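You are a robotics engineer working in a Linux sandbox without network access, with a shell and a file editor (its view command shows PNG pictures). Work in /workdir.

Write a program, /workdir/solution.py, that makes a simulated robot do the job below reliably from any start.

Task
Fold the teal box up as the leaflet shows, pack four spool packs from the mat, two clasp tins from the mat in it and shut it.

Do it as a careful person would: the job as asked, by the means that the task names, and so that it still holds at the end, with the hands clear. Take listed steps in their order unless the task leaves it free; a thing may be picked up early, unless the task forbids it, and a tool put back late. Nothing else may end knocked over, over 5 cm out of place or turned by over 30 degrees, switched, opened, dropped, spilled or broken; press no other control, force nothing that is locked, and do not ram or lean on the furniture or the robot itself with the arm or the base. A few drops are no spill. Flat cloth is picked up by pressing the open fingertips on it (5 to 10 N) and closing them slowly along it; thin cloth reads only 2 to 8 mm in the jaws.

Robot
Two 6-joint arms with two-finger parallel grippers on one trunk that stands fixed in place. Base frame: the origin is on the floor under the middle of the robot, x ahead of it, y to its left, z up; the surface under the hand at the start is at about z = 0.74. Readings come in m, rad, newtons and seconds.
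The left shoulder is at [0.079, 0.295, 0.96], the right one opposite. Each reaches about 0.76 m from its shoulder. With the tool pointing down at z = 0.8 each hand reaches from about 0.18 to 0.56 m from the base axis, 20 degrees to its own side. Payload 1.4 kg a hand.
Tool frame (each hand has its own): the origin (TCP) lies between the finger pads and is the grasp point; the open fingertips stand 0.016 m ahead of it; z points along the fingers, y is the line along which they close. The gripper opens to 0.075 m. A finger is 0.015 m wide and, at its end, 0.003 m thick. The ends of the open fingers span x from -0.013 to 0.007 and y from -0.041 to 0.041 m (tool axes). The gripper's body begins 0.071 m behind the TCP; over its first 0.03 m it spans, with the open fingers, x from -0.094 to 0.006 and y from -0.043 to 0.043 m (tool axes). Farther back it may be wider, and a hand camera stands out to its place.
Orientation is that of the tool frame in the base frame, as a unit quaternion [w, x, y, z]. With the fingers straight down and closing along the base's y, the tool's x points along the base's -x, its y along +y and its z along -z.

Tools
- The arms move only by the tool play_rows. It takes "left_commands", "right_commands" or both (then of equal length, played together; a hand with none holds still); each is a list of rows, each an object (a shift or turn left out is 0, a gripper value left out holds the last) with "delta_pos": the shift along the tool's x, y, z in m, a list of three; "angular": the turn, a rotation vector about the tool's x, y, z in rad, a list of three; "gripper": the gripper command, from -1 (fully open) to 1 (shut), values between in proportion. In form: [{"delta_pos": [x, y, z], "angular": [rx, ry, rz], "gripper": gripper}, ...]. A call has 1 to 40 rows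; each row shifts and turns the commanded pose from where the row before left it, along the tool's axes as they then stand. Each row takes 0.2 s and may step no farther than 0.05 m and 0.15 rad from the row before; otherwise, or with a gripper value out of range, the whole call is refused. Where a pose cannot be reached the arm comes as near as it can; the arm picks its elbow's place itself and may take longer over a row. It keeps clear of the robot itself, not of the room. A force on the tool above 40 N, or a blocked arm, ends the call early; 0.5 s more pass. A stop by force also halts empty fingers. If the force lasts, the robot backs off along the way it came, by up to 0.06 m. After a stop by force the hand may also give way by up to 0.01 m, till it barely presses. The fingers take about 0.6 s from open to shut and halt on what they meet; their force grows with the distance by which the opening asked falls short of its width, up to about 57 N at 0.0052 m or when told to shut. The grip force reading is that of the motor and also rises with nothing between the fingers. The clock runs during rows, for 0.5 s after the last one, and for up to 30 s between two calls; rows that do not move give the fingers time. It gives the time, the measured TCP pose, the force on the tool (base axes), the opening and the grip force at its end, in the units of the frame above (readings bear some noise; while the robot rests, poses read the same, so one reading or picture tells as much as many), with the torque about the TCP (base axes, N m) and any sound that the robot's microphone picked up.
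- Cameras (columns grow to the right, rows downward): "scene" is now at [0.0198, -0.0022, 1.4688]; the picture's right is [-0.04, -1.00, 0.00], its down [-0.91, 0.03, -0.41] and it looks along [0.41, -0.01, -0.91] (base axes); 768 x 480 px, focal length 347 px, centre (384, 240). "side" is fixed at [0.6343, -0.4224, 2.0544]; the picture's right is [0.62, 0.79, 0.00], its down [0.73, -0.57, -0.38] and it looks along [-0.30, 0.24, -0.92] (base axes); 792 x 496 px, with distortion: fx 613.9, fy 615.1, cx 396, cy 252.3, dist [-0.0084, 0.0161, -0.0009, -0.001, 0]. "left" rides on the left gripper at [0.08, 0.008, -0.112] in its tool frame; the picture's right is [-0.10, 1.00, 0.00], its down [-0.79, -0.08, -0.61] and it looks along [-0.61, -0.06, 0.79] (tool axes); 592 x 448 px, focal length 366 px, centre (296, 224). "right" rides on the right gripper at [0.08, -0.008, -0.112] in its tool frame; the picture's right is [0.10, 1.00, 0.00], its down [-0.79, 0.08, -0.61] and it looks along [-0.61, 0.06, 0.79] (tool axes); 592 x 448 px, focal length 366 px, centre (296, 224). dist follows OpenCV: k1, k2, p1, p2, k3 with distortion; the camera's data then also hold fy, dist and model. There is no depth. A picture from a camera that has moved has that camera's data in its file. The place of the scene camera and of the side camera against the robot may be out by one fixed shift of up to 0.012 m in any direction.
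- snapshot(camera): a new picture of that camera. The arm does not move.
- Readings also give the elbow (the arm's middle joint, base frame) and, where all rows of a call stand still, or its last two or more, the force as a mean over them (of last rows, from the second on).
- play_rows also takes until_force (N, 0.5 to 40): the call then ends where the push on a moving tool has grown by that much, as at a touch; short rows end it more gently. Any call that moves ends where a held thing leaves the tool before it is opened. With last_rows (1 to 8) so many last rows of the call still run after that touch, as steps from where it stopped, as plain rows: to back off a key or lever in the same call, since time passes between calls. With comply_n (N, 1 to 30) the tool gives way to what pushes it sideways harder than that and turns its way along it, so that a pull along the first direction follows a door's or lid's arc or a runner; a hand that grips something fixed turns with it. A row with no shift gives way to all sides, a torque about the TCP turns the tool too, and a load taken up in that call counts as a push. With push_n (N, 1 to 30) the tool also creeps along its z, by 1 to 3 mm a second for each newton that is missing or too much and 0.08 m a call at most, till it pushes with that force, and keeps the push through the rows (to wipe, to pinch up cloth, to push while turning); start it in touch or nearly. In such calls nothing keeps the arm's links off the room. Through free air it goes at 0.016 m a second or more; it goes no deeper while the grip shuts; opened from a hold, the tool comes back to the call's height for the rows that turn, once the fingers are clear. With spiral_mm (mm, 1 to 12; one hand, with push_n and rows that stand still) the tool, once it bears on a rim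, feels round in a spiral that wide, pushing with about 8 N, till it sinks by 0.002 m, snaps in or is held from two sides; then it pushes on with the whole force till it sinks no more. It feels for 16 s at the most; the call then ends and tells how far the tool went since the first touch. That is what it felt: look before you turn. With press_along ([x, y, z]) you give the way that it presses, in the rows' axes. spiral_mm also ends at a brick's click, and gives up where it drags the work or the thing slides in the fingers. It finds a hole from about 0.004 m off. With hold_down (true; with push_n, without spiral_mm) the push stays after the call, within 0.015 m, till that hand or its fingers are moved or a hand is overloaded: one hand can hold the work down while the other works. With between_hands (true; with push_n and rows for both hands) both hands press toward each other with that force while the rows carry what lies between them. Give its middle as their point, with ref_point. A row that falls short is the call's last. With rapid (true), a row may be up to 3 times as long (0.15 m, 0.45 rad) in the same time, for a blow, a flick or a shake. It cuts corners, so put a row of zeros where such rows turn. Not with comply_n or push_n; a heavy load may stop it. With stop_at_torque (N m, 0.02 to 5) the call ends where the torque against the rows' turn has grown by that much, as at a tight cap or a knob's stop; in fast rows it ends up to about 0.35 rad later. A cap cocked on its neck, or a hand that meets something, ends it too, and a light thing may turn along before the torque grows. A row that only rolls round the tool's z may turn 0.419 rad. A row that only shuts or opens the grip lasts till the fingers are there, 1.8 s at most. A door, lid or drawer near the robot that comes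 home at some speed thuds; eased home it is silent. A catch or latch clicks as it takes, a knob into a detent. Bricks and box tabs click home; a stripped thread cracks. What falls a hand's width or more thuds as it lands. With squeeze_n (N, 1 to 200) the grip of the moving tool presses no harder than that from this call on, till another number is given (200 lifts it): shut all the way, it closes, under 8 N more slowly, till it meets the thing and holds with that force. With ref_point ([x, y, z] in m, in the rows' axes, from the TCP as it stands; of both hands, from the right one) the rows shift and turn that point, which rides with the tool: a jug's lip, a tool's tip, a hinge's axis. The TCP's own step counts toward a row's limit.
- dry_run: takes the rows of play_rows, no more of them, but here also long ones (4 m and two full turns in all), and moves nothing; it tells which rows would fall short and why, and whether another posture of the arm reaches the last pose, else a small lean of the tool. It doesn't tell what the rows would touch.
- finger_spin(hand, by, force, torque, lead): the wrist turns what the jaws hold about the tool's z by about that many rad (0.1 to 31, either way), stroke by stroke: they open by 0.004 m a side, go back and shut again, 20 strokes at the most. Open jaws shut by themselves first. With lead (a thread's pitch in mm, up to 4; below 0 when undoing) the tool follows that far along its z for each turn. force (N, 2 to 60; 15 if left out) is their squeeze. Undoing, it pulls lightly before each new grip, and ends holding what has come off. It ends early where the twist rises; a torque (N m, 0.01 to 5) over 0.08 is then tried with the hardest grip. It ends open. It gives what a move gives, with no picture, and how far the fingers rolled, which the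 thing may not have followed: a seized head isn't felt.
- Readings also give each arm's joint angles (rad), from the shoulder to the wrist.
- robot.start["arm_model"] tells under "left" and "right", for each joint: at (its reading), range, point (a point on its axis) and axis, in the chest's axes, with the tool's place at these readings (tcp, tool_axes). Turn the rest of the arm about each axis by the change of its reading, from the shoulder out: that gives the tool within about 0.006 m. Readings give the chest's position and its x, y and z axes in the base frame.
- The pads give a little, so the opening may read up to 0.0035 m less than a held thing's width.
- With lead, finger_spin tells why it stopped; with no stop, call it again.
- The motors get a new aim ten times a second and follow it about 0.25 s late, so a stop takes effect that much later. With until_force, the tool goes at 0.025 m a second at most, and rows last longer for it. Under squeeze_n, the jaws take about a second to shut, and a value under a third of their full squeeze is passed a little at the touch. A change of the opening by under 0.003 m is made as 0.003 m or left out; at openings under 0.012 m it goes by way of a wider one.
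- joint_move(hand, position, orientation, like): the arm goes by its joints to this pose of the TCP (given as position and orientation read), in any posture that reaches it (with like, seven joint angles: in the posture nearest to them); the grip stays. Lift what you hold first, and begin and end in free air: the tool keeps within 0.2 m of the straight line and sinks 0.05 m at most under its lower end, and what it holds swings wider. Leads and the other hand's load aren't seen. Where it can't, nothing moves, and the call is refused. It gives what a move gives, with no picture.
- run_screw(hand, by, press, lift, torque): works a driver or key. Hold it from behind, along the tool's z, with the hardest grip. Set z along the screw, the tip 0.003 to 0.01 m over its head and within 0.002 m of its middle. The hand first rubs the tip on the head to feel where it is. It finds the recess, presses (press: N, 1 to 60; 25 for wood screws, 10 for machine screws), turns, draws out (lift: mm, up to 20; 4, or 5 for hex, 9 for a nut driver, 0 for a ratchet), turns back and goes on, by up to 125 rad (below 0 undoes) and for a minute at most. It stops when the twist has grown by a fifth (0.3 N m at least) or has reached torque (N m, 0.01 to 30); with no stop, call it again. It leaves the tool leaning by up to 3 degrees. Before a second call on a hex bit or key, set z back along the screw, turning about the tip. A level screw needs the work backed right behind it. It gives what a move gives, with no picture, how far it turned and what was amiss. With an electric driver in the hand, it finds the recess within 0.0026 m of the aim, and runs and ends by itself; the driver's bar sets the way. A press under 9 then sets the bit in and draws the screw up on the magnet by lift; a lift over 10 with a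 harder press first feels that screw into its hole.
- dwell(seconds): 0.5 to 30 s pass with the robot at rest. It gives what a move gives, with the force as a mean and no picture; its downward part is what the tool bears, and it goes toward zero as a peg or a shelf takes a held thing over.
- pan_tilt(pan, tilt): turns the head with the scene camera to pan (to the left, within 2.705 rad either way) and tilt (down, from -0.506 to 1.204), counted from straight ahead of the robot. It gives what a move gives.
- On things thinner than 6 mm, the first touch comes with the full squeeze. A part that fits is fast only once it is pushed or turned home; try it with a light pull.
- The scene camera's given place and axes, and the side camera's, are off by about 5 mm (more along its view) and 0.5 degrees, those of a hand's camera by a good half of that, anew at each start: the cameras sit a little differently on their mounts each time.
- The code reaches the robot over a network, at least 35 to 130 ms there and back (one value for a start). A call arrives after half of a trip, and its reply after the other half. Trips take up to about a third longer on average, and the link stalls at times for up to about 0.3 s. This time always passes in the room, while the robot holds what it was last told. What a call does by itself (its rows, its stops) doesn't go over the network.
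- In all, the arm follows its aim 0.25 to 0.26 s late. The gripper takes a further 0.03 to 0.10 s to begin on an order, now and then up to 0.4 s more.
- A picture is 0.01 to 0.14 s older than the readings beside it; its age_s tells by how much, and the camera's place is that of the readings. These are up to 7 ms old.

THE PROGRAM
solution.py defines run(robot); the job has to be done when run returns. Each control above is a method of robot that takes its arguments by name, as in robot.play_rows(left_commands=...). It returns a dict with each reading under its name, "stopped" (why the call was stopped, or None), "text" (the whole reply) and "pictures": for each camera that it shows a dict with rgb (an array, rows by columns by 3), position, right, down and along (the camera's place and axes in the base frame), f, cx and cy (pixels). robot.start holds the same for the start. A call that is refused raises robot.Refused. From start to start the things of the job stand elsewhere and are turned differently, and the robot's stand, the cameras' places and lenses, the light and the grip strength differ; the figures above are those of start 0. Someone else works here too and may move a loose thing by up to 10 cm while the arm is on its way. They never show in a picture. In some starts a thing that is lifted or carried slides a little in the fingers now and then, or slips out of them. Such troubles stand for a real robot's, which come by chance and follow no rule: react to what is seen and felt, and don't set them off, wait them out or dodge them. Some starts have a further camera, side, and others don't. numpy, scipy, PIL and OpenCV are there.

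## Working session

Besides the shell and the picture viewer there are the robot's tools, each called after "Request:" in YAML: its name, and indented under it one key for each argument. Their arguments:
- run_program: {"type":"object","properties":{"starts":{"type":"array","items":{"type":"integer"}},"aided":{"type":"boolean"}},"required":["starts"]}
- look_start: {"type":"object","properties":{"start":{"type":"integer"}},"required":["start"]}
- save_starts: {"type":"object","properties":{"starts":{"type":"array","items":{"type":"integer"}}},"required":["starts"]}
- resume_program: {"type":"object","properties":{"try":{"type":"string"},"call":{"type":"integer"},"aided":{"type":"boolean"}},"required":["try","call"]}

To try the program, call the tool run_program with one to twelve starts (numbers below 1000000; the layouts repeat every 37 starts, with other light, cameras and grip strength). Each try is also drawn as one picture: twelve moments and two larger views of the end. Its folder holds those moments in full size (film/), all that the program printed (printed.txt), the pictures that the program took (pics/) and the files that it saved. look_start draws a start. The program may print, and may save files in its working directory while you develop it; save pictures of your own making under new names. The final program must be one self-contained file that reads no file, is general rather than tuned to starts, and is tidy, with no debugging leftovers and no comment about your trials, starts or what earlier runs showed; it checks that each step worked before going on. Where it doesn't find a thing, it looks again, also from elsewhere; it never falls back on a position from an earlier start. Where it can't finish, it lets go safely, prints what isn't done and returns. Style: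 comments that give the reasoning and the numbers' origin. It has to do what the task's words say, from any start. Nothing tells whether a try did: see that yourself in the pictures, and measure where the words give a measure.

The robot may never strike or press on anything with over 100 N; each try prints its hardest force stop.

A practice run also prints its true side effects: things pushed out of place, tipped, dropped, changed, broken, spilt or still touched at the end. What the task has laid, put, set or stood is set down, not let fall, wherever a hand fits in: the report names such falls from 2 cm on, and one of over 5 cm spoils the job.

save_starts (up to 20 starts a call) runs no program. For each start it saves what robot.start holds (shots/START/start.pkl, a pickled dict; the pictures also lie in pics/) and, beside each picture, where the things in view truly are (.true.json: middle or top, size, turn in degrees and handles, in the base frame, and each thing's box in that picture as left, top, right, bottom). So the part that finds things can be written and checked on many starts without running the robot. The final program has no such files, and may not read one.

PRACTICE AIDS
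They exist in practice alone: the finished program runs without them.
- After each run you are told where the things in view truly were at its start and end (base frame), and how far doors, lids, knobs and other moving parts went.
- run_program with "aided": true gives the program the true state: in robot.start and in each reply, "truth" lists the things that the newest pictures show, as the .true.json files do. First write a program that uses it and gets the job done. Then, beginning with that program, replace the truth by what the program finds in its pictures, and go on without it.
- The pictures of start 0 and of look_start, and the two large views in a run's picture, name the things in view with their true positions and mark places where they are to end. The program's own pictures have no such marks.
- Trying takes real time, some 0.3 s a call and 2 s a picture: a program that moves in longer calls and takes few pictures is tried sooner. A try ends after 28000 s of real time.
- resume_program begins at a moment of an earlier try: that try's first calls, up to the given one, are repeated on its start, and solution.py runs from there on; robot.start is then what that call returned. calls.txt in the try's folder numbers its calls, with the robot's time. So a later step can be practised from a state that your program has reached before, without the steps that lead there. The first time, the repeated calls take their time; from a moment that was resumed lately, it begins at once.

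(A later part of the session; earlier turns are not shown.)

Request:
run_program:
  starts: [47,49,51,54,55,58,60,63,64,69,71,72]
  aided: true

```text
start 47: the program ran to its end; ended at 1912 s after 689 calls; force stops 1, the hardest at 40 N; side effects: none; picture: runs/108_start47/film.png
truly, at the start (base frame, m): teal box middle [0.405, -0.212, 0.741], turned -173.0 degrees; spool pack middle [0.316, 0.22, 0.759], turned -82.0 degrees; teal box inside top [0.405, -0.214, 0.743], turned -173.0 degrees; spool pack middle [0.411, 0.132, 0.759], turned -80.0 degrees; spool pack middle [0.323, 0.126, 0.759], turned -91.0 degrees; spool pack middle [0.404, 0.226, 0.759], turned -88.0 degrees; clasp tin middle [0.492, 0.232, 0.756], turned -86.0 degrees; clasp tin middle [0.498, 0.138, 0.756], turned -86.0 degrees; mat middle [0.407, 0.179, 0.742], turned -86.0 degrees; teal box wall top middle [0.387, -0.07, 0.741], turned to -0.0 degrees (shut 90.0, open 0.0); teal box right front ear middle [0.269, -0.116, 0.741], turned to -0.0 degrees (shut 90.0, open 0.0); teal box inner wall middle [0.384, -0.041, 0.741], turned to -0.0 degrees (shut 90.0, open 0.0); teal box front wall middle [0.391, -0.1, 0.741], turned to -0.0 degrees (shut 90.0, open 0.0); teal box right side middle [0.283, -0.228, 0.741], turned to 0.0 degrees (shut 90.0, open 0.0); teal box left front ear middle [0.513, -0.085, 0.741], turned to -0.0 degrees (shut 90.0, open 0.0); teal box left side middle [0.527, -0.197, 0.741], turned to 0.0 degrees (shut 90.0, open 0.0)
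truly, at the end (base frame, m): teal box middle [0.401, -0.11, 0.741], turned -165.0 degrees; spool pack middle [0.454, -0.155, 0.757], turned 16.0 degrees; teal box inside top [0.402, -0.111, 0.743], turned -165.0 degrees; spool pack middle [0.377, -0.176, 0.757], turned 16.0 degrees; spool pack middle [0.364, -0.126, 0.757], turned -169.0 degrees; spool pack middle [0.445, -0.11, 0.757], turned -166.0 degrees; clasp tin middle [0.431, -0.065, 0.754], turned -90.0 degrees; clasp tin middle [0.352, -0.083, 0.754], turned -136.0 degrees; teal box right back ear middle [0.358, -0.207, 0.768], turned to 91.3 degrees (shut 90.0, open 0.0); mat middle [0.407, 0.179, 0.742], turned -86.0 degrees; teal box back wall middle [0.424, -0.193, 0.768], turned to 90.2 degrees (shut 90.0, open 0.0)
truly, parts that move: teal box wall top turns from 90 (shut) to 0 (open) degrees: -0 at the start, -0.3 to 98.3 on the way, 90 at the end; teal box right front ear turns from 90 (shut) to 0 (open) degrees: -0 at the start, -26.5 to 154.3 on the way, 89.6 at the end; teal box inner wall turns from 90 (shut) to 0 (open) degrees: -0 at the start, -0 to 108.8 on the way, 89.2 at the end; teal box front wall turns from 90 (shut) to 0 (open) degrees: -0 at the start, -1.7 to 90.5 on the way, 89.5 at the end; teal box right side turns from 90 (shut) to 0 (open) degrees: 0 at the start, 0 to 147.4 on the way, 89.2 at the end; teal box left front ear turns from 90 (shut) to 0 (open) degrees: -0 at the start, -32.9 to 153.9 on the way, 89.6 at the end; teal box left side turns from 90 (shut) to 0 (open) degrees: 0 at the start, 0 to 149.6 on the way, 89.7 at the end; teal box right lid wing turns from 90 (shut) to 0 (open) degrees: 0 at the start, 0 to 150.5 on the way, 87.5 at the end
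80 near wall: stopped in row 3 (right hand): the force on the tool passed its limit at 40 N (the readings are fro
689 DONE
nW1 nW3 nW10 d fW10 fW24 fW88 c nW23 nW84 c nbe90 nfe88 ffe89 c fbe93 c wt35 c FW48 c iw97 t ng17 c fg12 fg28 fg90 ng29 c ng83 c c fl11 fl19 fl62 c BW31 ir il ir il il il il lid91 | [403 -113 15] fW=90 nW=90 ffe=90 nfe=90 fbe=90 nbe=90 FW=90 wt=83 iw=97 BW=94 lid=91 fl=87 fg=89 ng=89 2668s

start 49: the program ran to its end; ended at 1643 s after 596 calls; force stops 0; side effects: none; picture: runs/108_start49/film.png
truly, at the start (base frame, m): teal box middle [0.421, -0.184, 0.741], turned 159.0 degrees; spool pack middle [0.546, 0.2, 0.759], turned 95.0 degrees; teal box inside top [0.421, -0.186, 0.743], turned 159.0 degrees; spool pack middle [0.563, 0.107, 0.759], turned 104.0 degrees; spool pack middle [0.459, 0.184, 0.759], turned 106.0 degrees; spool pack middle [0.476, 0.091, 0.759], turned 98.0 degrees; clasp tin middle [0.389, 0.075, 0.756], turned 100.0 degrees; clasp tin middle [0.372, 0.168, 0.756], turned 100.0 degrees; mat middle [0.468, 0.138, 0.742], turned 100.0 degrees; teal box right side middle [0.306, -0.141, 0.741], turned to -0.0 degrees (shut 90.0, open 0.0); teal box right front ear middle [0.346, -0.035, 0.741], turned to -0.0 degrees (shut 90.0, open 0.0); teal box right back ear middle [0.266, -0.246, 0.741], turned to 0.0 degrees (shut 90.0, open 0.0); teal box inner wall middle [0.483, -0.023, 0.741], turned to -0.0 degrees (shut 90.0, open 0.0); teal box front wall middle [0.462, -0.079, 0.741], turned to -0.0 degrees (shut 90.0, open 0.0); teal box wall top middle [0.472, -0.051, 0.741], turned to -0.0 degrees (shut 90.0, open 0.0); teal box back wall middle [0.381, -0.29, 0.741], turned to -0.0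 degrees (shut 90.0, open 0.0)
truly, at the end (base frame, m): teal box middle [0.42, -0.334, 0.742], turned -173.0 degrees; spool pack middle [0.546, 0.2, 0.759], turned 95.0 degrees; teal box inside top [0.42, -0.335, 0.743], turned -173.0 degrees; spool pack middle [0.563, 0.107, 0.759], turned 104.0 degrees; spool pack middle [0.459, 0.184, 0.759], turned 106.0 degrees; spool pack middle [0.476, 0.091, 0.759], turned 98.0 degrees; clasp tin middle [0.389, 0.075, 0.756], turned 100.0 degrees; clasp tin middle [0.372, 0.168, 0.756], turned 100.0 degrees; teal box right back ear middle [0.325, -0.459, 0.764], turned to -1.2 degrees (shut 90.0, open 0.0); teal box right lid wing middle [0.337, -0.571, 0.742], turned to 0.0 degrees (shut 90.0, open 0.0); teal box right side middle [0.311, -0.348, 0.765], turned to 60.8 degrees (shut 90.0, open 0.0); teal box back wall middle [0.434, -0.446, 0.742], turned to -0.1 degrees (shut 90.0, open 0.0); teal box lid middle [0.448, -0.553, 0.741], turned to 0.1 degrees (shut 90.0, open 0.0); teal box left back ear middle [0.499, -0.407, 0.77], turned to 90.3 degrees (shut 90.0, open 0.0); teal box right front ear middle [0.297, -0.236, 0.765], turned to 0.2 degrees (shut 90.0, open 0.0); teal box lid flap middle [0.462, -0.656, 0.742], turned to 0.0 degrees (shut 90.0, open 0.0)
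truly, parts that move: teal box right side turns from 90 (shut) to 0 (open) degrees: -0 at the start, -0 to 106.9 on the way, 60.8 at the end; teal box right front ear turns from 90 (shut) to 0 (open) degrees: -0 at the start, -0 to 0.4 on the way, 0.2 at the end; teal box right back ear turns from 90 (shut) to 0 (open) degrees: 0 at the start, -5.1 to 0.2 on the way, -1.2 at the end; teal box inner wall turns from 90 (shut) to 0 (open) degrees: -0 at the start, -0 to 0.7 on the way, 0.3 at the end; teal box front wall turns from 90 (shut) to 0 (open) degrees: -0 at the start, -0.5 to 0.3 on the way, 0 at the end; teal box wall top turns from 90 (shut) to 0 (open) degrees: -0 at the start, -0.3 to 0.6 on the way, -0.3 at the end; teal box back wall turns from 90 (shut) to 0 (open) degrees: -0 at the start, -1.3 to 0.1 on the way, -0.1 at the end; teal box lid flap turns from 90 (shut) to 0 (open) degrees: 0 at the start, 0 to 0 on the way, 0 at the end
119 far wall: the box seems to have been moved
135 carry: the box seems to have been moved
596 Not done: the ears are not folded in.
d nW18 nW111 c fW0 c c fW7 c c fW8 c c c c fW9 c c c c c fW11 c c c c c c fW10 c c c c c c c c fW10 c c c c fW27 fW29 fW30 c fW13 fW17 fW34 fW87 fbe92 c ffe88 | [415 -337 8] fW=86 nW=147 ffe=88 nfe=2 fbe=92 nbe=-46 2167s

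start 51: the program ran to its end; ended at 1807 s after 647 calls; force stops 0; side effects: none; picture: runs/108_start51/film.png
truly, at the start (base frame, m): teal box middle [0.458, -0.199, 0.741], turned 174.0 degrees; spool pack middle [0.4, 0.103, 0.759], turned -97.0 degrees; teal box inside top [0.458, -0.201, 0.743], turned 174.0 degrees; spool pack middle [0.492, 0.193, 0.759], turned -94.0 degrees; spool pack middle [0.404, 0.197, 0.759], turned -88.0 degrees; spool pack middle [0.488, 0.1, 0.759], turned -86.0 degrees; clasp tin middle [0.576, 0.096, 0.756], turned -92.0 degrees; clasp tin middle [0.58, 0.19, 0.756], turned -92.0 degrees; teal box right front ear middle [0.347, -0.074, 0.741], turned to -0.0 degrees (shut 90.0, open 0.0); teal box right side middle [0.336, -0.186, 0.741], turned to 0.0 degrees (shut 90.0, open 0.0); teal box front wall middle [0.47, -0.086, 0.741], turned to -0.0 degrees (shut 90.0, open 0.0); teal box wall top middle [0.473, -0.057, 0.741], turned to -0.0 degrees (shut 90.0, open 0.0); teal box inner wall middle [0.476, -0.027, 0.741], turned to -0.0 degrees (shut 90.0, open 0.0); teal box right back ear middle [0.324, -0.298, 0.741], turned to 0.0 degrees (shut 90.0, open 0.0); mat middle [0.49, 0.147, 0.742], turned -92.0 degrees; teal box back wall middle [0.446, -0.312, 0.741], turned to -0.0 degrees (shut 90.0, open 0.0)
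truly, at the end (base frame, m): teal box middle [0.385, -0.157, 0.741], turned -180.0 degrees; spool pack middle [0.345, -0.216, 0.757], turned 180.0 degrees; spool pack middle [0.424, -0.216, 0.757], turned 1.0 degrees; spool pack middle [0.343, -0.165, 0.757], turned 176.0 degrees; spool pack middle [0.427, -0.171, 0.757], turned -179.0 degrees; clasp tin middle [0.342, -0.121, 0.754], turned -168.0 degrees; clasp tin middle [0.423, -0.124, 0.754], turned -172.0 degrees; teal box right back ear middle [0.318, -0.24, 0.768], turned to 89.5 degrees (shut 90.0, open 0.0); teal box back wall middle [0.385, -0.244, 0.768], turned to 87.9 degrees (shut 90.0, open 0.0); teal box left back ear middle [0.452, -0.24, 0.768], turned to 89.5 degrees (shut 90.0, open 0.0); teal box right lid wing middle [0.293, -0.161, 0.77], turned to 90.3 degrees (shut 90.0, open 0.0); teal box right side middle [0.288, -0.157, 0.768], turned to 89.6 degrees (shut 90.0, open 0.0); teal box lid middle [0.385, -0.164, 0.791], turned to 94.4 degrees (shut 90.0, open 0.0)
truly, parts that move: teal box right front ear turns from 90 (shut) to 0 (open) degrees: -0 at the start, -31.7 to 154.6 on the way, 89.6 at the end; teal box right side turns from 90 (shut) to 0 (open) degrees: 0 at the start, 0 to 149.3 on the way, 89.6 at the end; teal box front wall turns from 90 (shut) to 0 (open) degrees: -0 at the start, -1.7 to 90.6 on the way, 89.5 at the end; teal box wall top turns from 90 (shut) to 0 (open) degrees: -0 at the start, -0.3 to 98.6 on the way, 90.5 at the end; teal box inner wall turns from 90 (shut) to 0 (open) degrees: -0 at the start, -0 to 109.3 on the way, 88.8 at the end; teal box right back ear turns from 90 (shut) to 0 (open) degrees: 0 at the start, -32.1 to 154.4 on the way,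 89.5 at the end; teal box back wall turns from 90 (shut) to 0 (open) degrees: -0 at the start, -1.6 to 90.5 on the way, 87.9 at the end; teal box right lid wing turns from 90 (shut) to 0 (open) degrees: 0 at the start, 0 to 152.8 on the way, 90.3 at the end
345 inner wall: the left hand cannot reach [ 0.418 -0.085  0.842]
647 DONE
nW19 nW67 c fW10 fW23 fW88 nW87 c nbe92 nfe89 ffe89 c fbe91 c wt34 c FW50 c iw97 t ng14 ng29 c ng84 ng86 fg9 fg33 fg93 fl17 fl27 fl64 c BW32 ir il ir il il il il c lid89 | [375 -140 0] fW=90 nW=90 ffe=90 nfe=90 fbe=90 nbe=90 FW=90 wt=83 iw=97 BW=91 lid=89 fl=87 fg=89 ng=89 2659s

start 54: the program ran to its end; ended at 2392 s after 869 calls; force stops 0; side effects: none; picture: runs/108_start54/film.png
truly, at the start (base frame, m): teal box middle [0.483, -0.115, 0.741], turned 167.0 degrees; spool pack middle [0.526, 0.253, 0.759], turned -92.0 degrees; teal box inside top [0.483, -0.116, 0.743], turned 167.0 degrees; spool pack middle [0.526, 0.159, 0.759], turned -84.0 degrees; spool pack middle [0.438, 0.253, 0.759], turned -86.0 degrees; spool pack middle [0.438, 0.159, 0.759], turned -95.0 degrees; clasp tin middle [0.614, 0.159, 0.756], turned -90.0 degrees; clasp tin middle [0.614, 0.253, 0.756], turned -90.0 degrees; teal box right side middle [0.363, -0.086, 0.741], turned to -0.0 degrees (shut 90.0, open 0.0); teal box right front ear middle [0.39, 0.023, 0.741], turned to -0.0 degrees (shut 90.0, open 0.0); mat middle [0.526, 0.206, 0.742], turned -90.0 degrees; teal box right back ear middle [0.337, -0.196, 0.741], turned to 0.0 degrees (shut 90.0, open 0.0); teal box inner wall middle [0.523, 0.053, 0.741], turned to -0.0 degrees (shut 90.0, open 0.0); teal box wall top middle [0.516, 0.025, 0.741], turned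 to -0.0 degrees (shut 90.0, open 0.0); teal box front wall middle [0.509, -0.004, 0.741], turned to -0.0 degrees (shut 90.0, open 0.0); teal box back wall middle [0.457, -0.225, 0.741], turned to -0.0 degrees (shut 90.0, open 0.0)
truly, at the end (base frame, m): teal box middle [0.373, -0.004, 0.741], turned -179.0 degrees; spool pack middle [0.312, -0.046, 0.757], turned 1.0 degrees; spool pack middle [0.37, -0.046, 0.757], turned 1.0 degrees; spool pack middle [0.311, 0.0, 0.757], turned -179.0 degrees; spool pack middle [0.369, -0.001, 0.757], turned -179.0 degrees; clasp tin middle [0.306, 0.045, 0.754], turned -170.0 degrees; clasp tin middle [0.392, 0.044, 0.754], turned -170.0 degrees
truly, parts that move: teal box right side turns from 90 (shut) to 0 (open) degrees: -0 at the start, -0 to 148.1 on the way, 89.5 at the end; teal box right front ear turns from 90 (shut) to 0 (open) degrees: -0 at the start, -27.8 to 153.7 on the way, 89.6 at the end; teal box right back ear turns from 90 (shut) to 0 (open) degrees: 0 at the start, -27.8 to 154.3 on the way, 90 at the end; teal box inner wall turns from 90 (shut) to 0 (open) degrees: -0 at the start, -0.1 to 105.4 on the way, 97.6 at the end; teal box wall top turns from 90 (shut) to 0 (open) degrees: -0 at the start, -0.3 to 98.7 on the way, 81.5 at the end; teal box front wall turns from 90 (shut) to 0 (open) degrees: -0 at the start, -3.1 to 90.6 on the way, 89.5 at the end; teal box back wall turns from 90 (shut) to 0 (open) degrees: -0 at the start, -0.8 to 90.5 on the way, 87.8 at the end; teal box lid flap turns from 90 (shut) to 0 (open) degrees: 0 at the start, 0 to 110.6 on the way, 85.8 at the end
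303 near front ear: left hand out of reach, approached as far as the arm can: row 1 (row 1: the arm would meet the
660 spool pack: the spool pack seems to have been moved
829 carry: the box seems to have been moved
869 DONE
d nW8 d nW23 nW63 c nW84 c fW5 fW14 fW29 fW87 nbe96 c nfe82 c fbe96 c ffe85 nfe80 wt36 c FW49 c iw97 c ng12 ng24 c fg10 fg18 fg92 c ng83 ng88 c fl8 fl19 fl58 c BW24 il ir il ir il il il il il ir lid48 lid48 lid48 c lid88 | [367 -15 1] fW=90 nW=90 ffe=90 nfe=90 fbe=90 nbe=90 FW=90 wt=83 iw=97 BW=92 lid=88 fl=86 fg=89 ng=89 3245s

start 55: the program ran to its end; ended at 2121 s after 738 calls; force stops 0; side effects: none; picture: runs/108_start55/film.png
truly, at the start (base frame, m): teal box middle [0.496, -0.102, 0.741], turned 162.0 degrees; spool pack middle [0.45, 0.278, 0.759], turned -100.0 degrees; teal box inside top [0.496, -0.104, 0.743], turned 162.0 degrees; spool pack middle [0.513, 0.166, 0.759], turned -98.0 degrees; spool pack middle [0.535, 0.257, 0.759], turned -106.0 degrees; spool pack middle [0.427, 0.187, 0.759], turned -109.0 degrees; clasp tin middle [0.599, 0.145, 0.756], turned -104.0 degrees; clasp tin middle [0.621, 0.237, 0.756], turned -104.0 degrees; teal box right side middle [0.379, -0.065, 0.741], turned to 0.0 degrees (shut 90.0, open 0.0); teal box right back ear middle [0.345, -0.173, 0.741], turned to 0.0 degrees (shut 90.0, open 0.0); teal box right front ear middle [0.413, 0.042, 0.741], turned to -0.0 degrees (shut 90.0, open 0.0); teal box right lid wing middle [0.321, -0.283, 0.741], turned to 0.0 degrees (shut 90.0, open 0.0); teal box back wall middle [0.462, -0.21, 0.741], turned to -0.0 degrees (shut 90.0, open 0.0); teal box front wall middle [0.53, 0.006, 0.741], turned to -0.0 degrees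 (shut 90.0, open 0.0); teal box wall top middle [0.539, 0.034, 0.741], turned to -0.0 degrees (shut 90.0, open 0.0); teal box inner wall middle [0.548, 0.062, 0.741], turned to -0.0 degrees (shut 90.0, open 0.0)
truly, at the end (base frame, m): teal box middle [0.466, -0.041, 0.741], turned 171.0 degrees; spool pack middle [0.418, -0.094, 0.757], turned -9.0 degrees; teal box inside top [0.465, -0.043, 0.743], turned 171.0 degrees; spool pack middle [0.497, -0.105, 0.757], turned -9.0 degrees; spool pack middle [0.424, -0.042, 0.757], turned 170.0 degrees; spool pack middle [0.506, -0.06, 0.757], turned 171.0 degrees; clasp tin middle [0.432, 0.001, 0.754], turned 163.0 degrees; clasp tin middle [0.511, -0.01, 0.754], turned 161.0 degrees
truly, parts that move: teal box right side turns from 90 (shut) to 0 (open) degrees: 0 at the start, 0 to 149 on the way, 89.6 at the end; teal box right back ear turns from 90 (shut) to 0 (open) degrees: 0 at the start, -31.2 to 154 on the way, 89.6 at the end; teal box right front ear turns from 90 (shut) to 0 (open) degrees: -0 at the start, -30.8 to 155.2 on the way, 89.6 at the end; teal box right lid wing turns from 90 (shut) to 0 (open) degrees: 0 at the start, 0 to 149.8 on the way, 87.7 at the end; teal box back wall turns from 90 (shut) to 0 (open) degrees: -0 at the start, -1.9 to 90.3 on the way, 88.9 at the end; teal box front wall turns from 90 (shut) to 0 (open) degrees: -0 at the start, -2.1 to 90.6 on the way, 89.5 at the end; teal box wall top turns from 90 (shut) to 0 (open) degrees: -0 at the start, -0.2 to 98.3 on the way, 90 at the end; teal box inner wall turns from 90 (shut) to 0 (open) degrees: -0 at the start, -0 to 110.4 on the way, 89.3 at the end
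631 spool pack: the spool pack seems to have been moved
738 DONE
nW8 nW24 nW63 c nW85 c fW4 fW18 fW88 nbe93 c nfe87 c fbe92 ffe89 c wt35 c FW51 c iw97 t c ng12 ng26 c fg8 fg12 fg21 fg90 c c ng90 c fl11 fl23 fl64 c BW34 il ir il ir il il il il il ir c lid92 | [464 -35 -9] fW=90 nW=90 ffe=90 nfe=90 fbe=90 nbe=90 FW=90 wt=83 iw=97 BW=92 lid=92 fl=87 fg=89 ng=89 2870s

start 58: the program ran to its end; ended at 1825 s after 664 calls; force stops 0; side effects: none; picture: runs/108_start58/film.png
truly, at the start (base frame, m): teal box middle [0.433, -0.264, 0.741], turned 171.0 degrees; spool pack middle [0.481, 0.043, 0.759], turned 98.0 degrees; teal box inside top [0.432, -0.266, 0.743], turned 171.0 degrees; spool pack middle [0.387, 0.13, 0.759], turned 100.0 degrees; spool pack middle [0.475, 0.136, 0.759], turned 89.0 degrees; spool pack middle [0.394, 0.036, 0.759], turned 92.0 degrees; clasp tin middle [0.306, 0.03, 0.756], turned 94.0 degrees; clasp tin middle [0.299, 0.124, 0.756], turned 94.0 degrees; teal box right front ear middle [0.329, -0.133, 0.741], turned to -0.0 degrees (shut 90.0, open 0.0); teal box front wall middle [0.451, -0.152, 0.741], turned to -0.0 degrees (shut 90.0, open 0.0); teal box right side middle [0.311, -0.244, 0.741], turned to 0.0 degrees (shut 90.0, open 0.0); teal box wall top middle [0.456, -0.123, 0.741], turned to -0.0 degrees (shut 90.0, open 0.0); teal box inner wall middle [0.46, -0.094, 0.741], turned to -0.0 degrees (shut 90.0, open 0.0); teal box right back ear middle [0.293, -0.355, 0.741], turned to 0.0 degrees (shut 90.0, open 0.0); teal box left front ear middle [0.572, -0.173, 0.741], turned to -0.0 degrees (shut 90.0, open 0.0); teal box back wall middle [0.414, -0.376, 0.741], turned to -0.0 degrees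 (shut 90.0, open 0.0)
truly, at the end (base frame, m): teal box middle [0.379, -0.141, 0.741], turned -180.0 degrees; spool pack middle [0.417, -0.198, 0.757], turned -179.0 degrees; teal box inside top [0.379, -0.143, 0.743], turned -180.0 degrees; spool pack middle [0.337, -0.201, 0.757], turned 0.0 degrees; spool pack middle [0.414, -0.148, 0.757], turned -179.0 degrees; spool pack middle [0.337, -0.144, 0.757], turned -4.0 degrees; clasp tin middle [0.417, -0.1, 0.754], turned 111.0 degrees; clasp tin middle [0.336, -0.1, 0.754], turned 91.0 degrees; teal box right back ear middle [0.311, -0.225, 0.768], turned to 89.8 degrees (shut 90.0, open 0.0); teal box back wall middle [0.379, -0.229, 0.768], turned to 88.0 degrees (shut 90.0, open 0.0); teal box left back ear middle [0.446, -0.225, 0.768], turned to 89.5 degrees (shut 90.0, open 0.0); teal box right lid wing middle [0.287, -0.146, 0.77], turned to 90.0 degrees (shut 90.0, open 0.0); teal box right side middle [0.282, -0.142, 0.768], turned to 89.6 degrees (shut 90.0, open 0.0); teal box lid middle [0.379, -0.148, 0.791], turned to 94.3 degrees (shut 90.0, open 0.0)
truly, parts that move: teal box right front ear turns from 90 (shut) to 0 (open) degrees: -0 at the start, -31.3 to 155 on the way, 89.6 at the end; teal box front wall turns from 90 (shut) to 0 (open) degrees: -0 at the start, -1.4 to 90.6 on the way, 89.5 at the end; teal box right side turns from 90 (shut) to 0 (open) degrees: 0 at the start, 0 to 149.2 on the way, 89.6 at the end; teal box wall top turns from 90 (shut) to 0 (open) degrees: -0 at the start, -0.3 to 98.6 on the way, 90.5 at the end; teal box inner wall turns from 90 (shut) to 0 (open) degrees: -0 at the start, -1.4 to 109.5 on the way, 88.9 at the end; teal box right back ear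 turns from 90 (shut) to 0 (open) degrees: 0 at the start, -31.6 to 154 on the way, 89.8 at the end; teal box left front ear turns from 90 (shut) to 0 (open) degrees: -0 at the start, -29.7 to 154 on the way, 89.6 at the end; teal box back wall turns from 90 (shut) to 0 (open) degrees: -0 at the start, -0.2 to 90.5 on the way, 88 at the end
114 carry: right hand out of reach, approached as far as the arm can: row 1 (row 1: the arm can't take that pose f
664 DONE
nW7 nW20 nW64 c fW6 fW22 fW87 nW85 c nbe93 nfe87 ffe89 c fbe92 c wt25 c FW25 FW47 c iw97 t fg22 fg89 ng8 ng25 fg93 c ng84 fl10 ng87 fl24 fl62 BW26 ir ir ir il ir il c lid90 | [376 -138 -0] fW=90 nW=90 ffe=90 nfe=90 fbe=90 nbe=90 FW=90 wt=83 iw=97 BW=91 lid=90 fl=87 fg=89 ng=89 2594s

start 60: the program ran to its end; ended at 2007 s after 699 calls; force stops 0; side effects: none; picture: runs/108_start60/film.png
truly, at the start (base frame, m): teal box middle [0.429, -0.212, 0.741], turned 150.0 degrees; spool pack middle [0.358, 0.09, 0.759], turned -114.0 degrees; teal box inside top [0.428, -0.213, 0.743], turned 150.0 degrees; spool pack middle [0.441, 0.062, 0.759], turned -103.0 degrees; spool pack middle [0.388, 0.179, 0.759], turned -105.0 degrees; spool pack middle [0.471, 0.151, 0.759], turned -111.0 degrees; clasp tin middle [0.524, 0.034, 0.756], turned -109.0 degrees; clasp tin middle [0.554, 0.123, 0.756], turned -109.0 degrees; teal box right side middle [0.322, -0.151, 0.741], turned to 0.0 degrees (shut 90.0, open 0.0); teal box right front ear middle [0.377, -0.053, 0.741], turned to 0.0 degrees (shut 90.0, open 0.0); teal box right back ear middle [0.266, -0.249, 0.741], turned to 0.0 degrees (shut 90.0, open 0.0); teal box front wall middle [0.485, -0.113, 0.741], turned to -0.0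 degrees (shut 90.0, open 0.0); teal box wall top middle [0.5, -0.087, 0.741], turned to -0.0 degrees (shut 90.0, open 0.0); teal box inner wall middle [0.514, -0.062, 0.741], turned to -0.0 degrees (shut 90.0, open 0.0); teal box back wall middle [0.373, -0.31, 0.741], turned to -0.0 degrees (shut 90.0, open 0.0); mat middle [0.456, 0.107, 0.742], turned -109.0 degrees
truly, at the end (base frame, m): teal box middle [0.386, -0.149, 0.741], turned -180.0 degrees; spool pack middle [0.426, -0.208, 0.757], turned -179.0 degrees; teal box inside top [0.386, -0.151, 0.743], turned -180.0 degrees; spool pack middle [0.345, -0.208, 0.757], turned 180.0 degrees; spool pack middle [0.426, -0.163, 0.757], turned -179.0 degrees; spool pack middle [0.343, -0.158, 0.757], turned 178.0 degrees; clasp tin middle [0.343, -0.114, 0.754], turned -131.0 degrees; clasp tin middle [0.424, -0.114, 0.754], turned -171.0 degrees; teal box right back ear middle [0.319, -0.233, 0.768], turned to 90.8 degrees (shut 90.0, open 0.0); teal box back wall middle [0.387, -0.237, 0.768], turned to 88.7 degrees (shut 90.0, open 0.0); teal box left back ear middle [0.454, -0.232, 0.768], turned to 89.5 degrees (shut 90.0, open 0.0); teal box right lid wing middle [0.294, -0.154, 0.77], turned to 90.5 degrees (shut 90.0, open 0.0); teal box right side middle [0.289, -0.15, 0.768], turned to 89.6 degrees (shut 90.0, open 0.0)
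truly, parts that move: teal box right side turns from 90 (shut) to 0 (open) degrees: 0 at the start, 0 to 148.1 on the way, 89.6 at the end; teal box right front ear turns from 90 (shut) to 0 (open) degrees: 0 at the start, -27.8 to 154.3 on the way, 89.6 at the end; teal box right back ear turns from 90 (shut) to 0 (open) degrees: 0 at the start, -27.8 to 154.6 on the way, 90.8 at the end; teal box front wall turns from 90 (shut) to 0 (open) degrees: -0 at the start, -1.6 to 90.6 on the way, 89.5 at the end; teal box wall top turns from 90 (shut) to 0 (open) degrees: -0 at the start, -0.2 to 98.6 on the way, 80.5 at the end; teal box inner wall turns from 90 (shut) to 0 (open) degrees: -0 at the start, -0.3 to 107.8 on the way, 98.6 at the end; teal box back wall turns from 90 (shut) to 0 (open) degrees: -0 at the start, -0.5 to 90.5 on the way, 88.7 at the end; teal box lid flap turns from 90 (shut) to 0 (open) degrees: 0 at the start, 0 to 111.4 on the way, 86.4 at the end
699 DONE
nW8 nW25 fW7 fW19 fW87 nW62 nW83 fbe93 c nbe94 nfe87 ffe89 c wt32 c FW42 FW49 c FW56 FW52 iw97 c fg7 fg20 fg89 c fg92 ng7 ng23 c ng83 ng85 fl18 fl65 c BW22 ir ir il il il il c lid92 | [391 -138 1] fW=90 nW=90 ffe=90 nfe=90 fbe=90 nbe=90 FW=90 wt=83 iw=97 BW=93 lid=92 fl=87 fg=89 ng=89 2783s

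start 63: the program ran to its end; ended at 2470 s after 906 calls; force stops 0; side effects: none; picture: runs/108_start63/film.png
truly, at the start (base frame, m): teal box middle [0.488, -0.292, 0.741], turned -167.0 degrees; spool pack middle [0.475, 0.092, 0.759], turned -78.0 degrees; teal box inside top [0.489, -0.294, 0.743], turned -167.0 degrees; spool pack middle [0.562, 0.105, 0.759], turned -84.0 degrees; spool pack middle [0.488, -0.001, 0.759], turned -87.0 degrees; spool pack middle [0.575, 0.012, 0.759], turned -76.0 degrees; clasp tin middle [0.649, 0.118, 0.756], turned -82.0 degrees; clasp tin middle [0.662, 0.025, 0.756], turned -82.0 degrees; teal box right front ear middle [0.343, -0.211, 0.741], turned to -0.0 degrees (shut 90.0, open 0.0); teal box right side middle [0.368, -0.32, 0.741], turned to 0.0 degrees (shut 90.0, open 0.0); teal box front wall middle [0.463, -0.182, 0.741], turned to -0.0 degrees (shut 90.0, open 0.0); teal box wall top middle [0.456, -0.153, 0.741], turned to -0.0 degrees (shut 90.0, open 0.0); teal box inner wall middle [0.449, -0.124, 0.741], turned to -0.0 degrees (shut 90.0, open 0.0); teal box right back ear middle [0.394, -0.43, 0.741], turned to 0.0 degrees (shut 90.0, open 0.0); teal box back wall middle [0.514, -0.403, 0.741], turned to -0.0 degrees (shut 90.0, open 0.0); teal box left front ear middle [0.583, -0.155, 0.741], turned to -0.0 degrees (shut 90.0, open 0.0)
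truly, at the end (base frame, m): teal box middle [0.411, -0.145, 0.741], turned 178.0 degrees; spool pack middle [0.447, -0.2, 0.757], turned -1.0 degrees; teal box inside top [0.411, -0.146, 0.743], turned 178.0 degrees; spool pack middle [0.369, -0.202, 0.757], turned -1.0 degrees; spool pack middle [0.371, -0.155, 0.757], turned 179.0 degrees; spool pack middle [0.451, -0.154, 0.757], turned -180.0 degrees; clasp tin middle [0.452, -0.106, 0.754], turned -154.0 degrees; clasp tin middle [0.369, -0.106, 0.754], turned -153.0 degrees; teal box right back ear middle [0.341, -0.226, 0.768], turned to 89.5 degrees (shut 90.0, open 0.0); teal box back wall middle [0.408, -0.232, 0.768], turned to 87.8 degrees (shut 90.0, open 0.0); teal box right lid wing middle [0.318, -0.146, 0.77], turned to 88.1 degrees (shut 90.0, open 0.0); teal box left back ear middle [0.475, -0.23, 0.768], turned to 89.7 degrees (shut 90.0, open 0.0)
truly, parts that move: teal box right front ear turns from 90 (shut) to 0 (open) degrees: -0 at the start, -31.6 to 154.7 on the way, 89.6 at the end; teal box right side turns from 90 (shut) to 0 (open) degrees: 0 at the start, 0 to 149.2 on the way, 90.1 at the end; teal box front wall turns from 90 (shut) to 0 (open) degrees: -0 at the start, -2.3 to 90.8 on the way, 89.5 at the end; teal box wall top turns from 90 (shut) to 0 (open) degrees: -0 at the start, -0.2 to 98.6 on the way, 87.6 at the end; teal box inner wall turns from 90 (shut) to 0 (open) degrees: -0 at the start, -1.4 to 110 on the way, 91.6 at the end; teal box right back ear turns from 90 (shut) to 0 (open) degrees: 0 at the start, -32 to 154.3 on the way, 89.5 at the end; teal box back wall turns from 90 (shut) to 0 (open) degrees: -0 at the start, -0.3 to 90.5 on the way, 87.8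 at the end; teal box left front ear turns from 90 (shut) to 0 (open) degrees: -0 at the start, -33 to 153.9 on the way, 89.6 at the end
776 spool pack: the spool pack seems to have been moved
827 clasp tin: the clasp tin seems to have been moved
850 clasp tin: the clasp tin seems to have been moved
906 DONE
d nW10 nW24 nW67 c nW84 c fW6 fW24 fW88 c nbe94 nfe87 c ffe89 c fbe92 c wt18 c c wt22 c FW42 FW52 c iw97 t t t c t t c fg6 fg17 fg24 fg89 c ng10 ng24 fg94 ng83 c c fl15 fl25 fl65 c BW31 ir il ir il il il il ir il il ir il lid89 | [401 -157 -2] fW=90 nW=90 ffe=90 nfe=90 fbe=90 nbe=90 FW=90 wt=83 iw=97 BW=92 lid=89 fl=87 fg=89 ng=89 3534s

start 64: the program ran to its end; ended at 2365 s after 847 calls; force stops 0; side effects: order box on the floor; order pack1 on the floor; order pack4 on the floor; picture: runs/108_start64/film.png
truly, at the start (base frame, m): teal box middle [0.532, -0.217, 0.741], turned 155.0 degrees; spool pack middle [0.516, 0.119, 0.759], turned 78.0 degrees; teal box inside top [0.531, -0.218, 0.743], turned 155.0 degrees; spool pack middle [0.618, 0.197, 0.759], turned 75.0 degrees; spool pack middle [0.602, 0.104, 0.759], turned 84.0 degrees; spool pack middle [0.531, 0.212, 0.759], turned 86.0 degrees; clasp tin middle [0.445, 0.226, 0.756], turned 80.0 degrees; clasp tin middle [0.429, 0.134, 0.756], turned 80.0 degrees; teal box right side middle [0.421, -0.164, 0.741], turned to 0.0 degrees (shut 90.0, open 0.0); teal box right back ear middle [0.373, -0.266, 0.741], turned to 0.0 degrees (shut 90.0, open 0.0); teal box right front ear middle [0.468, -0.063, 0.741], turned to -0.0 degrees (shut 90.0, open 0.0); teal box right lid wing middle [0.335, -0.372, 0.741], turned to 0.0 degrees (shut 90.0, open 0.0); teal box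 back wall middle [0.484, -0.319, 0.741], turned to -0.0 degrees (shut 90.0, open 0.0); teal box front wall middle [0.58, -0.114, 0.741], turned to -0.0 degrees (shut 90.0, open 0.0); teal box wall top middle [0.593, -0.087, 0.741], turned to -0.0 degrees (shut 90.0, open 0.0); teal box inner wall middle [0.605, -0.06, 0.741], turned to -0.0 degrees (shut 90.0, open 0.0)
truly, at the end (base frame, m): teal box middle [0.244, 0.272, 0.001], turned -73.0 degrees; spool pack middle [0.248, 0.323, 0.017], turned -63.0 degrees; spool pack middle [0.344, 0.11, 0.014], turned -111.0 degrees; spool pack middle [0.285, 0.133, 0.022], turned 176.0 degrees; spool pack middle [0.317, 0.227, 0.017], turned 106.0 degrees; clasp tin middle [0.237, 0.192, 0.014], turned 159.0 degrees; clasp tin middle [0.243, 0.235, 0.014], turned -136.0 degrees
truly, parts that move: teal box right side turns from 90 (shut) to 0 (open) degrees: 0 at the start, 0 to 148.7 on the way, 89.1 at the end; teal box right back ear turns from 90 (shut) to 0 (open) degrees: 0 at the start, -29.5 to 154.1 on the way, 90.2 at the end; teal box right front ear turns from 90 (shut) to 0 (open) degrees: -0 at the start, -29.1 to 153.9 on the way, 89.6 at the end; teal box right lid wing turns from 90 (shut) to 0 (open) degrees: 0 at the start, 0 to 150.8 on the way, 84.9 at the end; teal box back wall turns from 90 (shut) to 0 (open) degrees: -0 at the start, -1.6 to 90.5 on the way, 52.7 at the end; teal box front wall turns from 90 (shut) to 0 (open) degrees: -0 at the start, -1.8 to 90.7 on the way, 89.5 at the end; teal box wall top turns from 90 (shut) to 0 (open) degrees: -0 at the start, -0.3 to 98.6 on the way, 89.3 at the end; teal box inner wall turns from 90 (shut) to 0 (open) degrees: -0 at the start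, -0.5 to 109.9 on the way, 89.9 at the end
676 clasp tin: the clasp tin seems to have been moved
817 carry: the box seems to have been moved
847 Not done: the box is not to be seen.
nW9 nW25 nW60 c nW60 c nW60 c nW85 c fW14 fW33 fW87 nbe92 c nfe88 ffe89 c fbe92 c wt30 c FW52 c iw97 t c ng9 ng23 c fg9 fg22 fg90 c ng86 c fl3 fl5 fl22 fl65 c BW33 il ir il ir il il il il ir lid52 lid52 lid51 c c | [392 -165 0] fW=90 nW=90 ffe=90 nfe=90 fbe=90 nbe=90 FW=90 wt=83 iw=97 BW=54 lid=59 fl=46 fg=89 ng=89 3231s

start 69: the program ran to its end; ended at 1933 s after 728 calls; force stops 1, the hardest at 40 N; side effects: none; picture: runs/108_start69/film.png
truly, at the start (base frame, m): teal box middle [0.362, -0.269, 0.741], turned 179.0 degrees; spool pack middle [0.312, 0.067, 0.759], turned -95.0 degrees; teal box inside top [0.362, -0.27, 0.743], turned 179.0 degrees; spool pack middle [0.4, 0.162, 0.759], turned -92.0 degrees; spool pack middle [0.312, 0.161, 0.759], turned -86.0 degrees; spool pack middle [0.4, 0.068, 0.759], turned -84.0 degrees; clasp tin middle [0.488, 0.162, 0.756], turned -90.0 degrees; clasp tin middle [0.488, 0.068, 0.756], turned -90.0 degrees; teal box wall top middle [0.364, -0.126, 0.741], turned to -0.0 degrees (shut 90.0, open 0.0); teal box inner wall middle [0.365, -0.096, 0.741], turned to -0.0 degrees (shut 90.0, open 0.0); teal box front wall middle [0.364, -0.155, 0.741], turned to -0.0 degrees (shut 90.0, open 0.0); teal box right front ear middle [0.241, -0.154, 0.741], turned to -0.0 degrees (shut 90.0, open 0.0); teal box right side middle [0.239, -0.267, 0.741], turned to 0.0 degrees (shut 90.0, open 0.0); teal box left front ear middle [0.487, -0.158, 0.741], turned to -0.0 degrees (shut 90.0, open 0.0); teal box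 left side middle [0.485, -0.271, 0.741], turned to 0.0 degrees (shut 90.0, open 0.0); mat middle [0.4, 0.115, 0.742], turned -90.0 degrees
truly, at the end (base frame, m): teal box middle [0.389, -0.136, 0.741], turned 179.0 degrees; spool pack middle [0.348, -0.195, 0.757], turned -1.0 degrees; teal box inside top [0.388, -0.138, 0.743], turned 179.0 degrees; spool pack middle [0.427, -0.196, 0.757], turned -1.0 degrees; spool pack middle [0.347, -0.14, 0.757], turned 176.0 degrees; spool pack middle [0.43, -0.15, 0.757], turned -1.0 degrees; clasp tin middle [0.349, -0.095, 0.754], turned -153.0 degrees; clasp tin middle [0.429, -0.103, 0.754], turned 127.0 degrees; teal box right back ear middle [0.32, -0.218, 0.768], turned to 89.5 degrees (shut 90.0, open 0.0); teal box back wall middle [0.387, -0.224, 0.768], turned to 88.0 degrees (shut 90.0, open 0.0)
truly, parts that move: teal box wall top turns from 90 (shut) to 0 (open) degrees: -0 at the start, -0.3 to 98.3 on the way, 80.4 at the end; teal box inner wall turns from 90 (shut) to 0 (open) degrees: -0 at the start, -0 to 109.4 on the way, 98.7 at the end; teal box front wall turns from 90 (shut) to 0 (open) degrees: -0 at the start, -1.7 to 90.5 on the way, 89.5 at the end; teal box right front ear turns from 90 (shut) to 0 (open) degrees: -0 at the start, -34.9 to 154.8 on the way, 89.6 at the end; teal box right side turns from 90 (shut) to 0 (open) degrees: 0 at the start, 0 to 150 on the way, 89.5 at the end; teal box left front ear turns from 90 (shut) to 0 (open) degrees: -0 at the start, -32.6 to 153.3 on the way, 89.6 at the end; teal box left side turns from 90 (shut) to 0 (open) degrees: 0 at the start, 0 to 149.6 on the way, 89.6 at the end; teal box right lid wing turns from 90 (shut) to 0 (open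) degrees: 0 at the start, 0 to 152.5 on the way, 90.5 at the end
90 near wall: stopped in row 4 (right hand): the force on the tool passed its limit at 40 N (the readings are fro
728 DONE
d nW-0 nW1 d nW7 nW22 nW67 c nW85 c fW6 fW20 fW88 c nbe91 nfe89 c fbe91 c ffe89 c wt27 c FW50 c iw97 ng11 ng26 c ng83 ng87 c fg13 fg30 fg91 fl17 fl27 fl63 c BW34 ir ir il il ir il il ir c lid90 | [386 -135 -2] fW=90 nW=90 ffe=90 nfe=90 fbe=90 nbe=90 FW=90 wt=83 iw=97 BW=90 lid=90 fl=87 fg=89 ng=89 2691s

start 71: the program ran to its end; ended at 2360 s after 843 calls; force stops 1, the hardest at 40 N; side effects: none; picture: runs/108_start71/film.png
truly, at the start (base frame, m): teal box middle [0.506, -0.214, 0.741], turned 160.0 degrees; spool pack middle [0.43, 0.075, 0.759], turned -92.0 degrees; teal box inside top [0.505, -0.216, 0.743], turned 160.0 degrees; spool pack middle [0.518, 0.08, 0.759], turned -81.0 degrees; spool pack middle [0.513, 0.174, 0.759], turned -89.0 degrees; spool pack middle [0.425, 0.169, 0.759], turned -83.0 degrees; clasp tin middle [0.601, 0.179, 0.756], turned -87.0 degrees; clasp tin middle [0.606, 0.085, 0.756], turned -87.0 degrees; teal box right side middle [0.39, -0.171, 0.741], turned to 0.0 degrees (shut 90.0, open 0.0); teal box right front ear middle [0.429, -0.066, 0.741], turned to -0.0 degrees (shut 90.0, open 0.0); teal box right back ear middle [0.351, -0.277, 0.741], turned to 0.0 degrees (shut 90.0, open 0.0); teal box front wall middle [0.545, -0.108, 0.741], turned to -0.0 degrees (shut 90.0, open 0.0); teal box back wall middle [0.466, -0.32, 0.741], turned to -0.0 degrees (shut 90.0, open 0.0); teal box wall top middle [0.555, -0.08, 0.741], turned to -0.0 degrees (shut 90.0, open 0.0); teal box right lid wing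 middle [0.322, -0.386, 0.741], turned to 0.0 degrees (shut 90.0, open 0.0); teal box inner wall middle [0.566, -0.052, 0.741], turned to -0.0 degrees (shut 90.0, open 0.0)
truly, at the end (base frame, m): teal box middle [0.409, -0.157, 0.741], turned 178.0 degrees; spool pack middle [0.367, -0.211, 0.757], turned 180.0 degrees; spool pack middle [0.447, -0.215, 0.757], turned -1.0 degrees; spool pack middle [0.37, -0.165, 0.757], turned 180.0 degrees; spool pack middle [0.45, -0.167, 0.757], turned 180.0 degrees; clasp tin middle [0.374, -0.116, 0.754], turned -170.0 degrees; clasp tin middle [0.45, -0.114, 0.754], turned -29.0 degrees; teal box back wall middle [0.406, -0.243, 0.768], turned to 89.4 degrees (shut 90.0, open 0.0)
truly, parts that move: teal box right side turns from 90 (shut) to 0 (open) degrees: 0 at the start, 0 to 149 on the way, 90 at the end; teal box right front ear turns from 90 (shut) to 0 (open) degrees: -0 at the start, -30.9 to 155.1 on the way, 89.6 at the end; teal box right back ear turns from 90 (shut) to 0 (open) degrees: 0 at the start, -13.9 to 154.3 on the way, 89.7 at the end; teal box front wall turns from 90 (shut) to 0 (open) degrees: -0 at the start, -0.7 to 90.5 on the way, 89.5 at the end; teal box back wall turns from 90 (shut) to 0 (open) degrees: -0 at the start, -1.6 to 90.5 on the way, 89.4 at the end; teal box wall top turns from 90 (shut) to 0 (open) degrees: -0 at the start, -0.3 to 98.6 on the way, 82.9 at the end; teal box right lid wing turns from 90 (shut) to 0 (open) degrees: 0 at the start, 0 to 150.7 on the way, 88.1 at the end; teal box inner wall turns from 90 (shut) to 0 (open) degrees: -0 at the start, -0.1 to 109.2 on the way, 96.3 at the end
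90 near wall: stopped in row 6 (right hand): the force on the tool passed its limit at 40 N (the readings are fro
133 near wall: the right hand cannot reach [ 0.428 -0.16   0.754]
427 inner wall: the left hand cannot reach [ 0.454 -0.06   0.827]
678 spool pack: the spool pack seems to have been moved
729 clasp tin: the clasp tin seems to have been moved
752 clasp tin: the clasp tin seems to have been moved
843 DONE
nW11 nW12 nW25 nW61 c nW62 c c nW53 fW6 fW24 fW88 nW81 nW90 c nbe94 nfe87 c ffe88 c fbe92 c wt30 c FW51 c iw97 t t t c ng11 ng22 c fg10 fg20 fg90 c ng82 c c fl17 fl67 c BW26 ir il ir il il il il il il ir ir lid51 lid89 | [397 -151 -1] fW=90 nW=90 ffe=90 nfe=90 fbe=90 nbe=90 FW=90 wt=83 iw=97 BW=93 lid=89 fl=87 fg=89 ng=89 3358s

start 72: the program ran to its end; ended at 2301 s after 834 calls; force stops 0; side effects: none; picture: runs/108_start72/film.png
truly, at the start (base frame, m): teal box middle [0.442, -0.265, 0.741], turned 155.0 degrees; spool pack middle [0.504, -0.005, 0.759], turned 79.0 degrees; teal box inside top [0.442, -0.266, 0.743], turned 155.0 degrees; spool pack middle [0.529, 0.086, 0.759], turned 70.0 degrees; spool pack middle [0.42, 0.018, 0.759], turned 73.0 degrees; spool pack middle [0.444, 0.109, 0.759], turned 81.0 degrees; clasp tin middle [0.335, 0.042, 0.756], turned 75.0 degrees; clasp tin middle [0.36, 0.132, 0.756], turned 75.0 degrees; teal box right side middle [0.331, -0.213, 0.741], turned to 0.0 degrees (shut 90.0, open 0.0); teal box right front ear middle [0.378, -0.111, 0.741], turned to -0.0 degrees (shut 90.0, open 0.0); teal box right back ear middle [0.284, -0.315, 0.741], turned to 0.0 degrees (shut 90.0, open 0.0); teal box front wall middle [0.49, -0.162, 0.741], turned to -0.0 degrees (shut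 90.0, open 0.0); teal box wall top middle [0.502, -0.135, 0.741], turned to -0.0 degrees (shut 90.0, open 0.0); teal box back wall middle [0.395, -0.368, 0.741], turned to -0.0 degrees (shut 90.0, open 0.0); teal box inner wall middle [0.515, -0.108, 0.741], turned to -0.0 degrees (shut 90.0, open 0.0); teal box left side middle [0.554, -0.316, 0.741], turned to -0.0 degrees (shut 90.0, open 0.0)
truly, at the end (base frame, m): teal box middle [0.374, -0.153, 0.741], turned 178.0 degrees; spool pack middle [0.332, -0.21, 0.757], turned 179.0 degrees; teal box inside top [0.374, -0.154, 0.743], turned 178.0 degrees; spool pack middle [0.41, -0.212, 0.757], turned -1.0 degrees; spool pack middle [0.331, -0.151, 0.757], turned 175.0 degrees; spool pack middle [0.419, -0.165, 0.757], turned 2.0 degrees; clasp tin middle [0.418, -0.106, 0.754], turned 30.0 degrees; clasp tin middle [0.337, -0.107, 0.754], turned 110.0 degrees; teal box back wall middle [0.371, -0.24, 0.768], turned to 87.7 degrees (shut 90.0, open 0.0); teal box left back ear middle [0.438, -0.238, 0.768], turned to 89.5 degrees (shut 90.0, open 0.0); teal box right lid wing middle [0.281, -0.154, 0.771], turned to 88.1 degrees (shut 90.0, open 0.0); teal box right side middle [0.277, -0.149, 0.768], turned to 89.7 degrees (shut 90.0, open 0.0); teal box lid middle [0.374, -0.16, 0.792], turned to 94.3 degrees (shut 90.0, open 0.0)
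truly, parts that move: teal box right side turns from 90 (shut) to 0 (open) degrees: 0 at the start, 0 to 148.8 on the way, 89.7 at the end; teal box right front ear turns from 90 (shut) to 0 (open) degrees: -0 at the start, -29.8 to 154.9 on the way, 89.6 at the end; teal box right back ear turns from 90 (shut) to 0 (open) degrees: 0 at the start, -12.8 to 154.5 on the way, 89.5 at the end; teal box front wall turns from 90 (shut) to 0 (open) degrees: -0 at the start, -0.7 to 90.6 on the way, 89.5 at the end; teal box wall top turns from 90 (shut) to 0 (open) degrees: -0 at the start, -0.3 to 98.6 on the way, 88.6 at the end; teal box back wall turns from 90 (shut) to 0 (open) degrees: -0 at the start, -0.9 to 90.5 on the way, 87.7 at the end; teal box inner wall turns from 90 (shut) to 0 (open) degrees: -0 at the start, -1.4 to 109.4 on the way, 90.7 at the end; teal box left side turns from 90 (shut) to 0 (open) degrees: -0 at the start, -0 to 149.8 on the way, 89.4 at the end
437 inner wall: the left hand cannot reach [ 0.415 -0.153  0.752]
834 DONE
nW10 nW23 nW62 c fW7 fW10 fW24 fW87 nW63 c nW84 c nbe93 nfe87 c ffe89 c fbe92 c wt27 c FW5 FW42 c FW46 iw97 t t t c fg21 fg89 fg92 c ng10 ng25 c ng85 c fl13 fl25 fl64 c BW29 ir ir ir il ir ir lid51 lid54 lid98 | [367 -148 -2] fW=90 nW=90 ffe=90 nfe=90 fbe=90 nbe=90 FW=90 wt=83 iw=97 BW=92 lid=98 fl=87 fg=89 ng=89 3147s
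```

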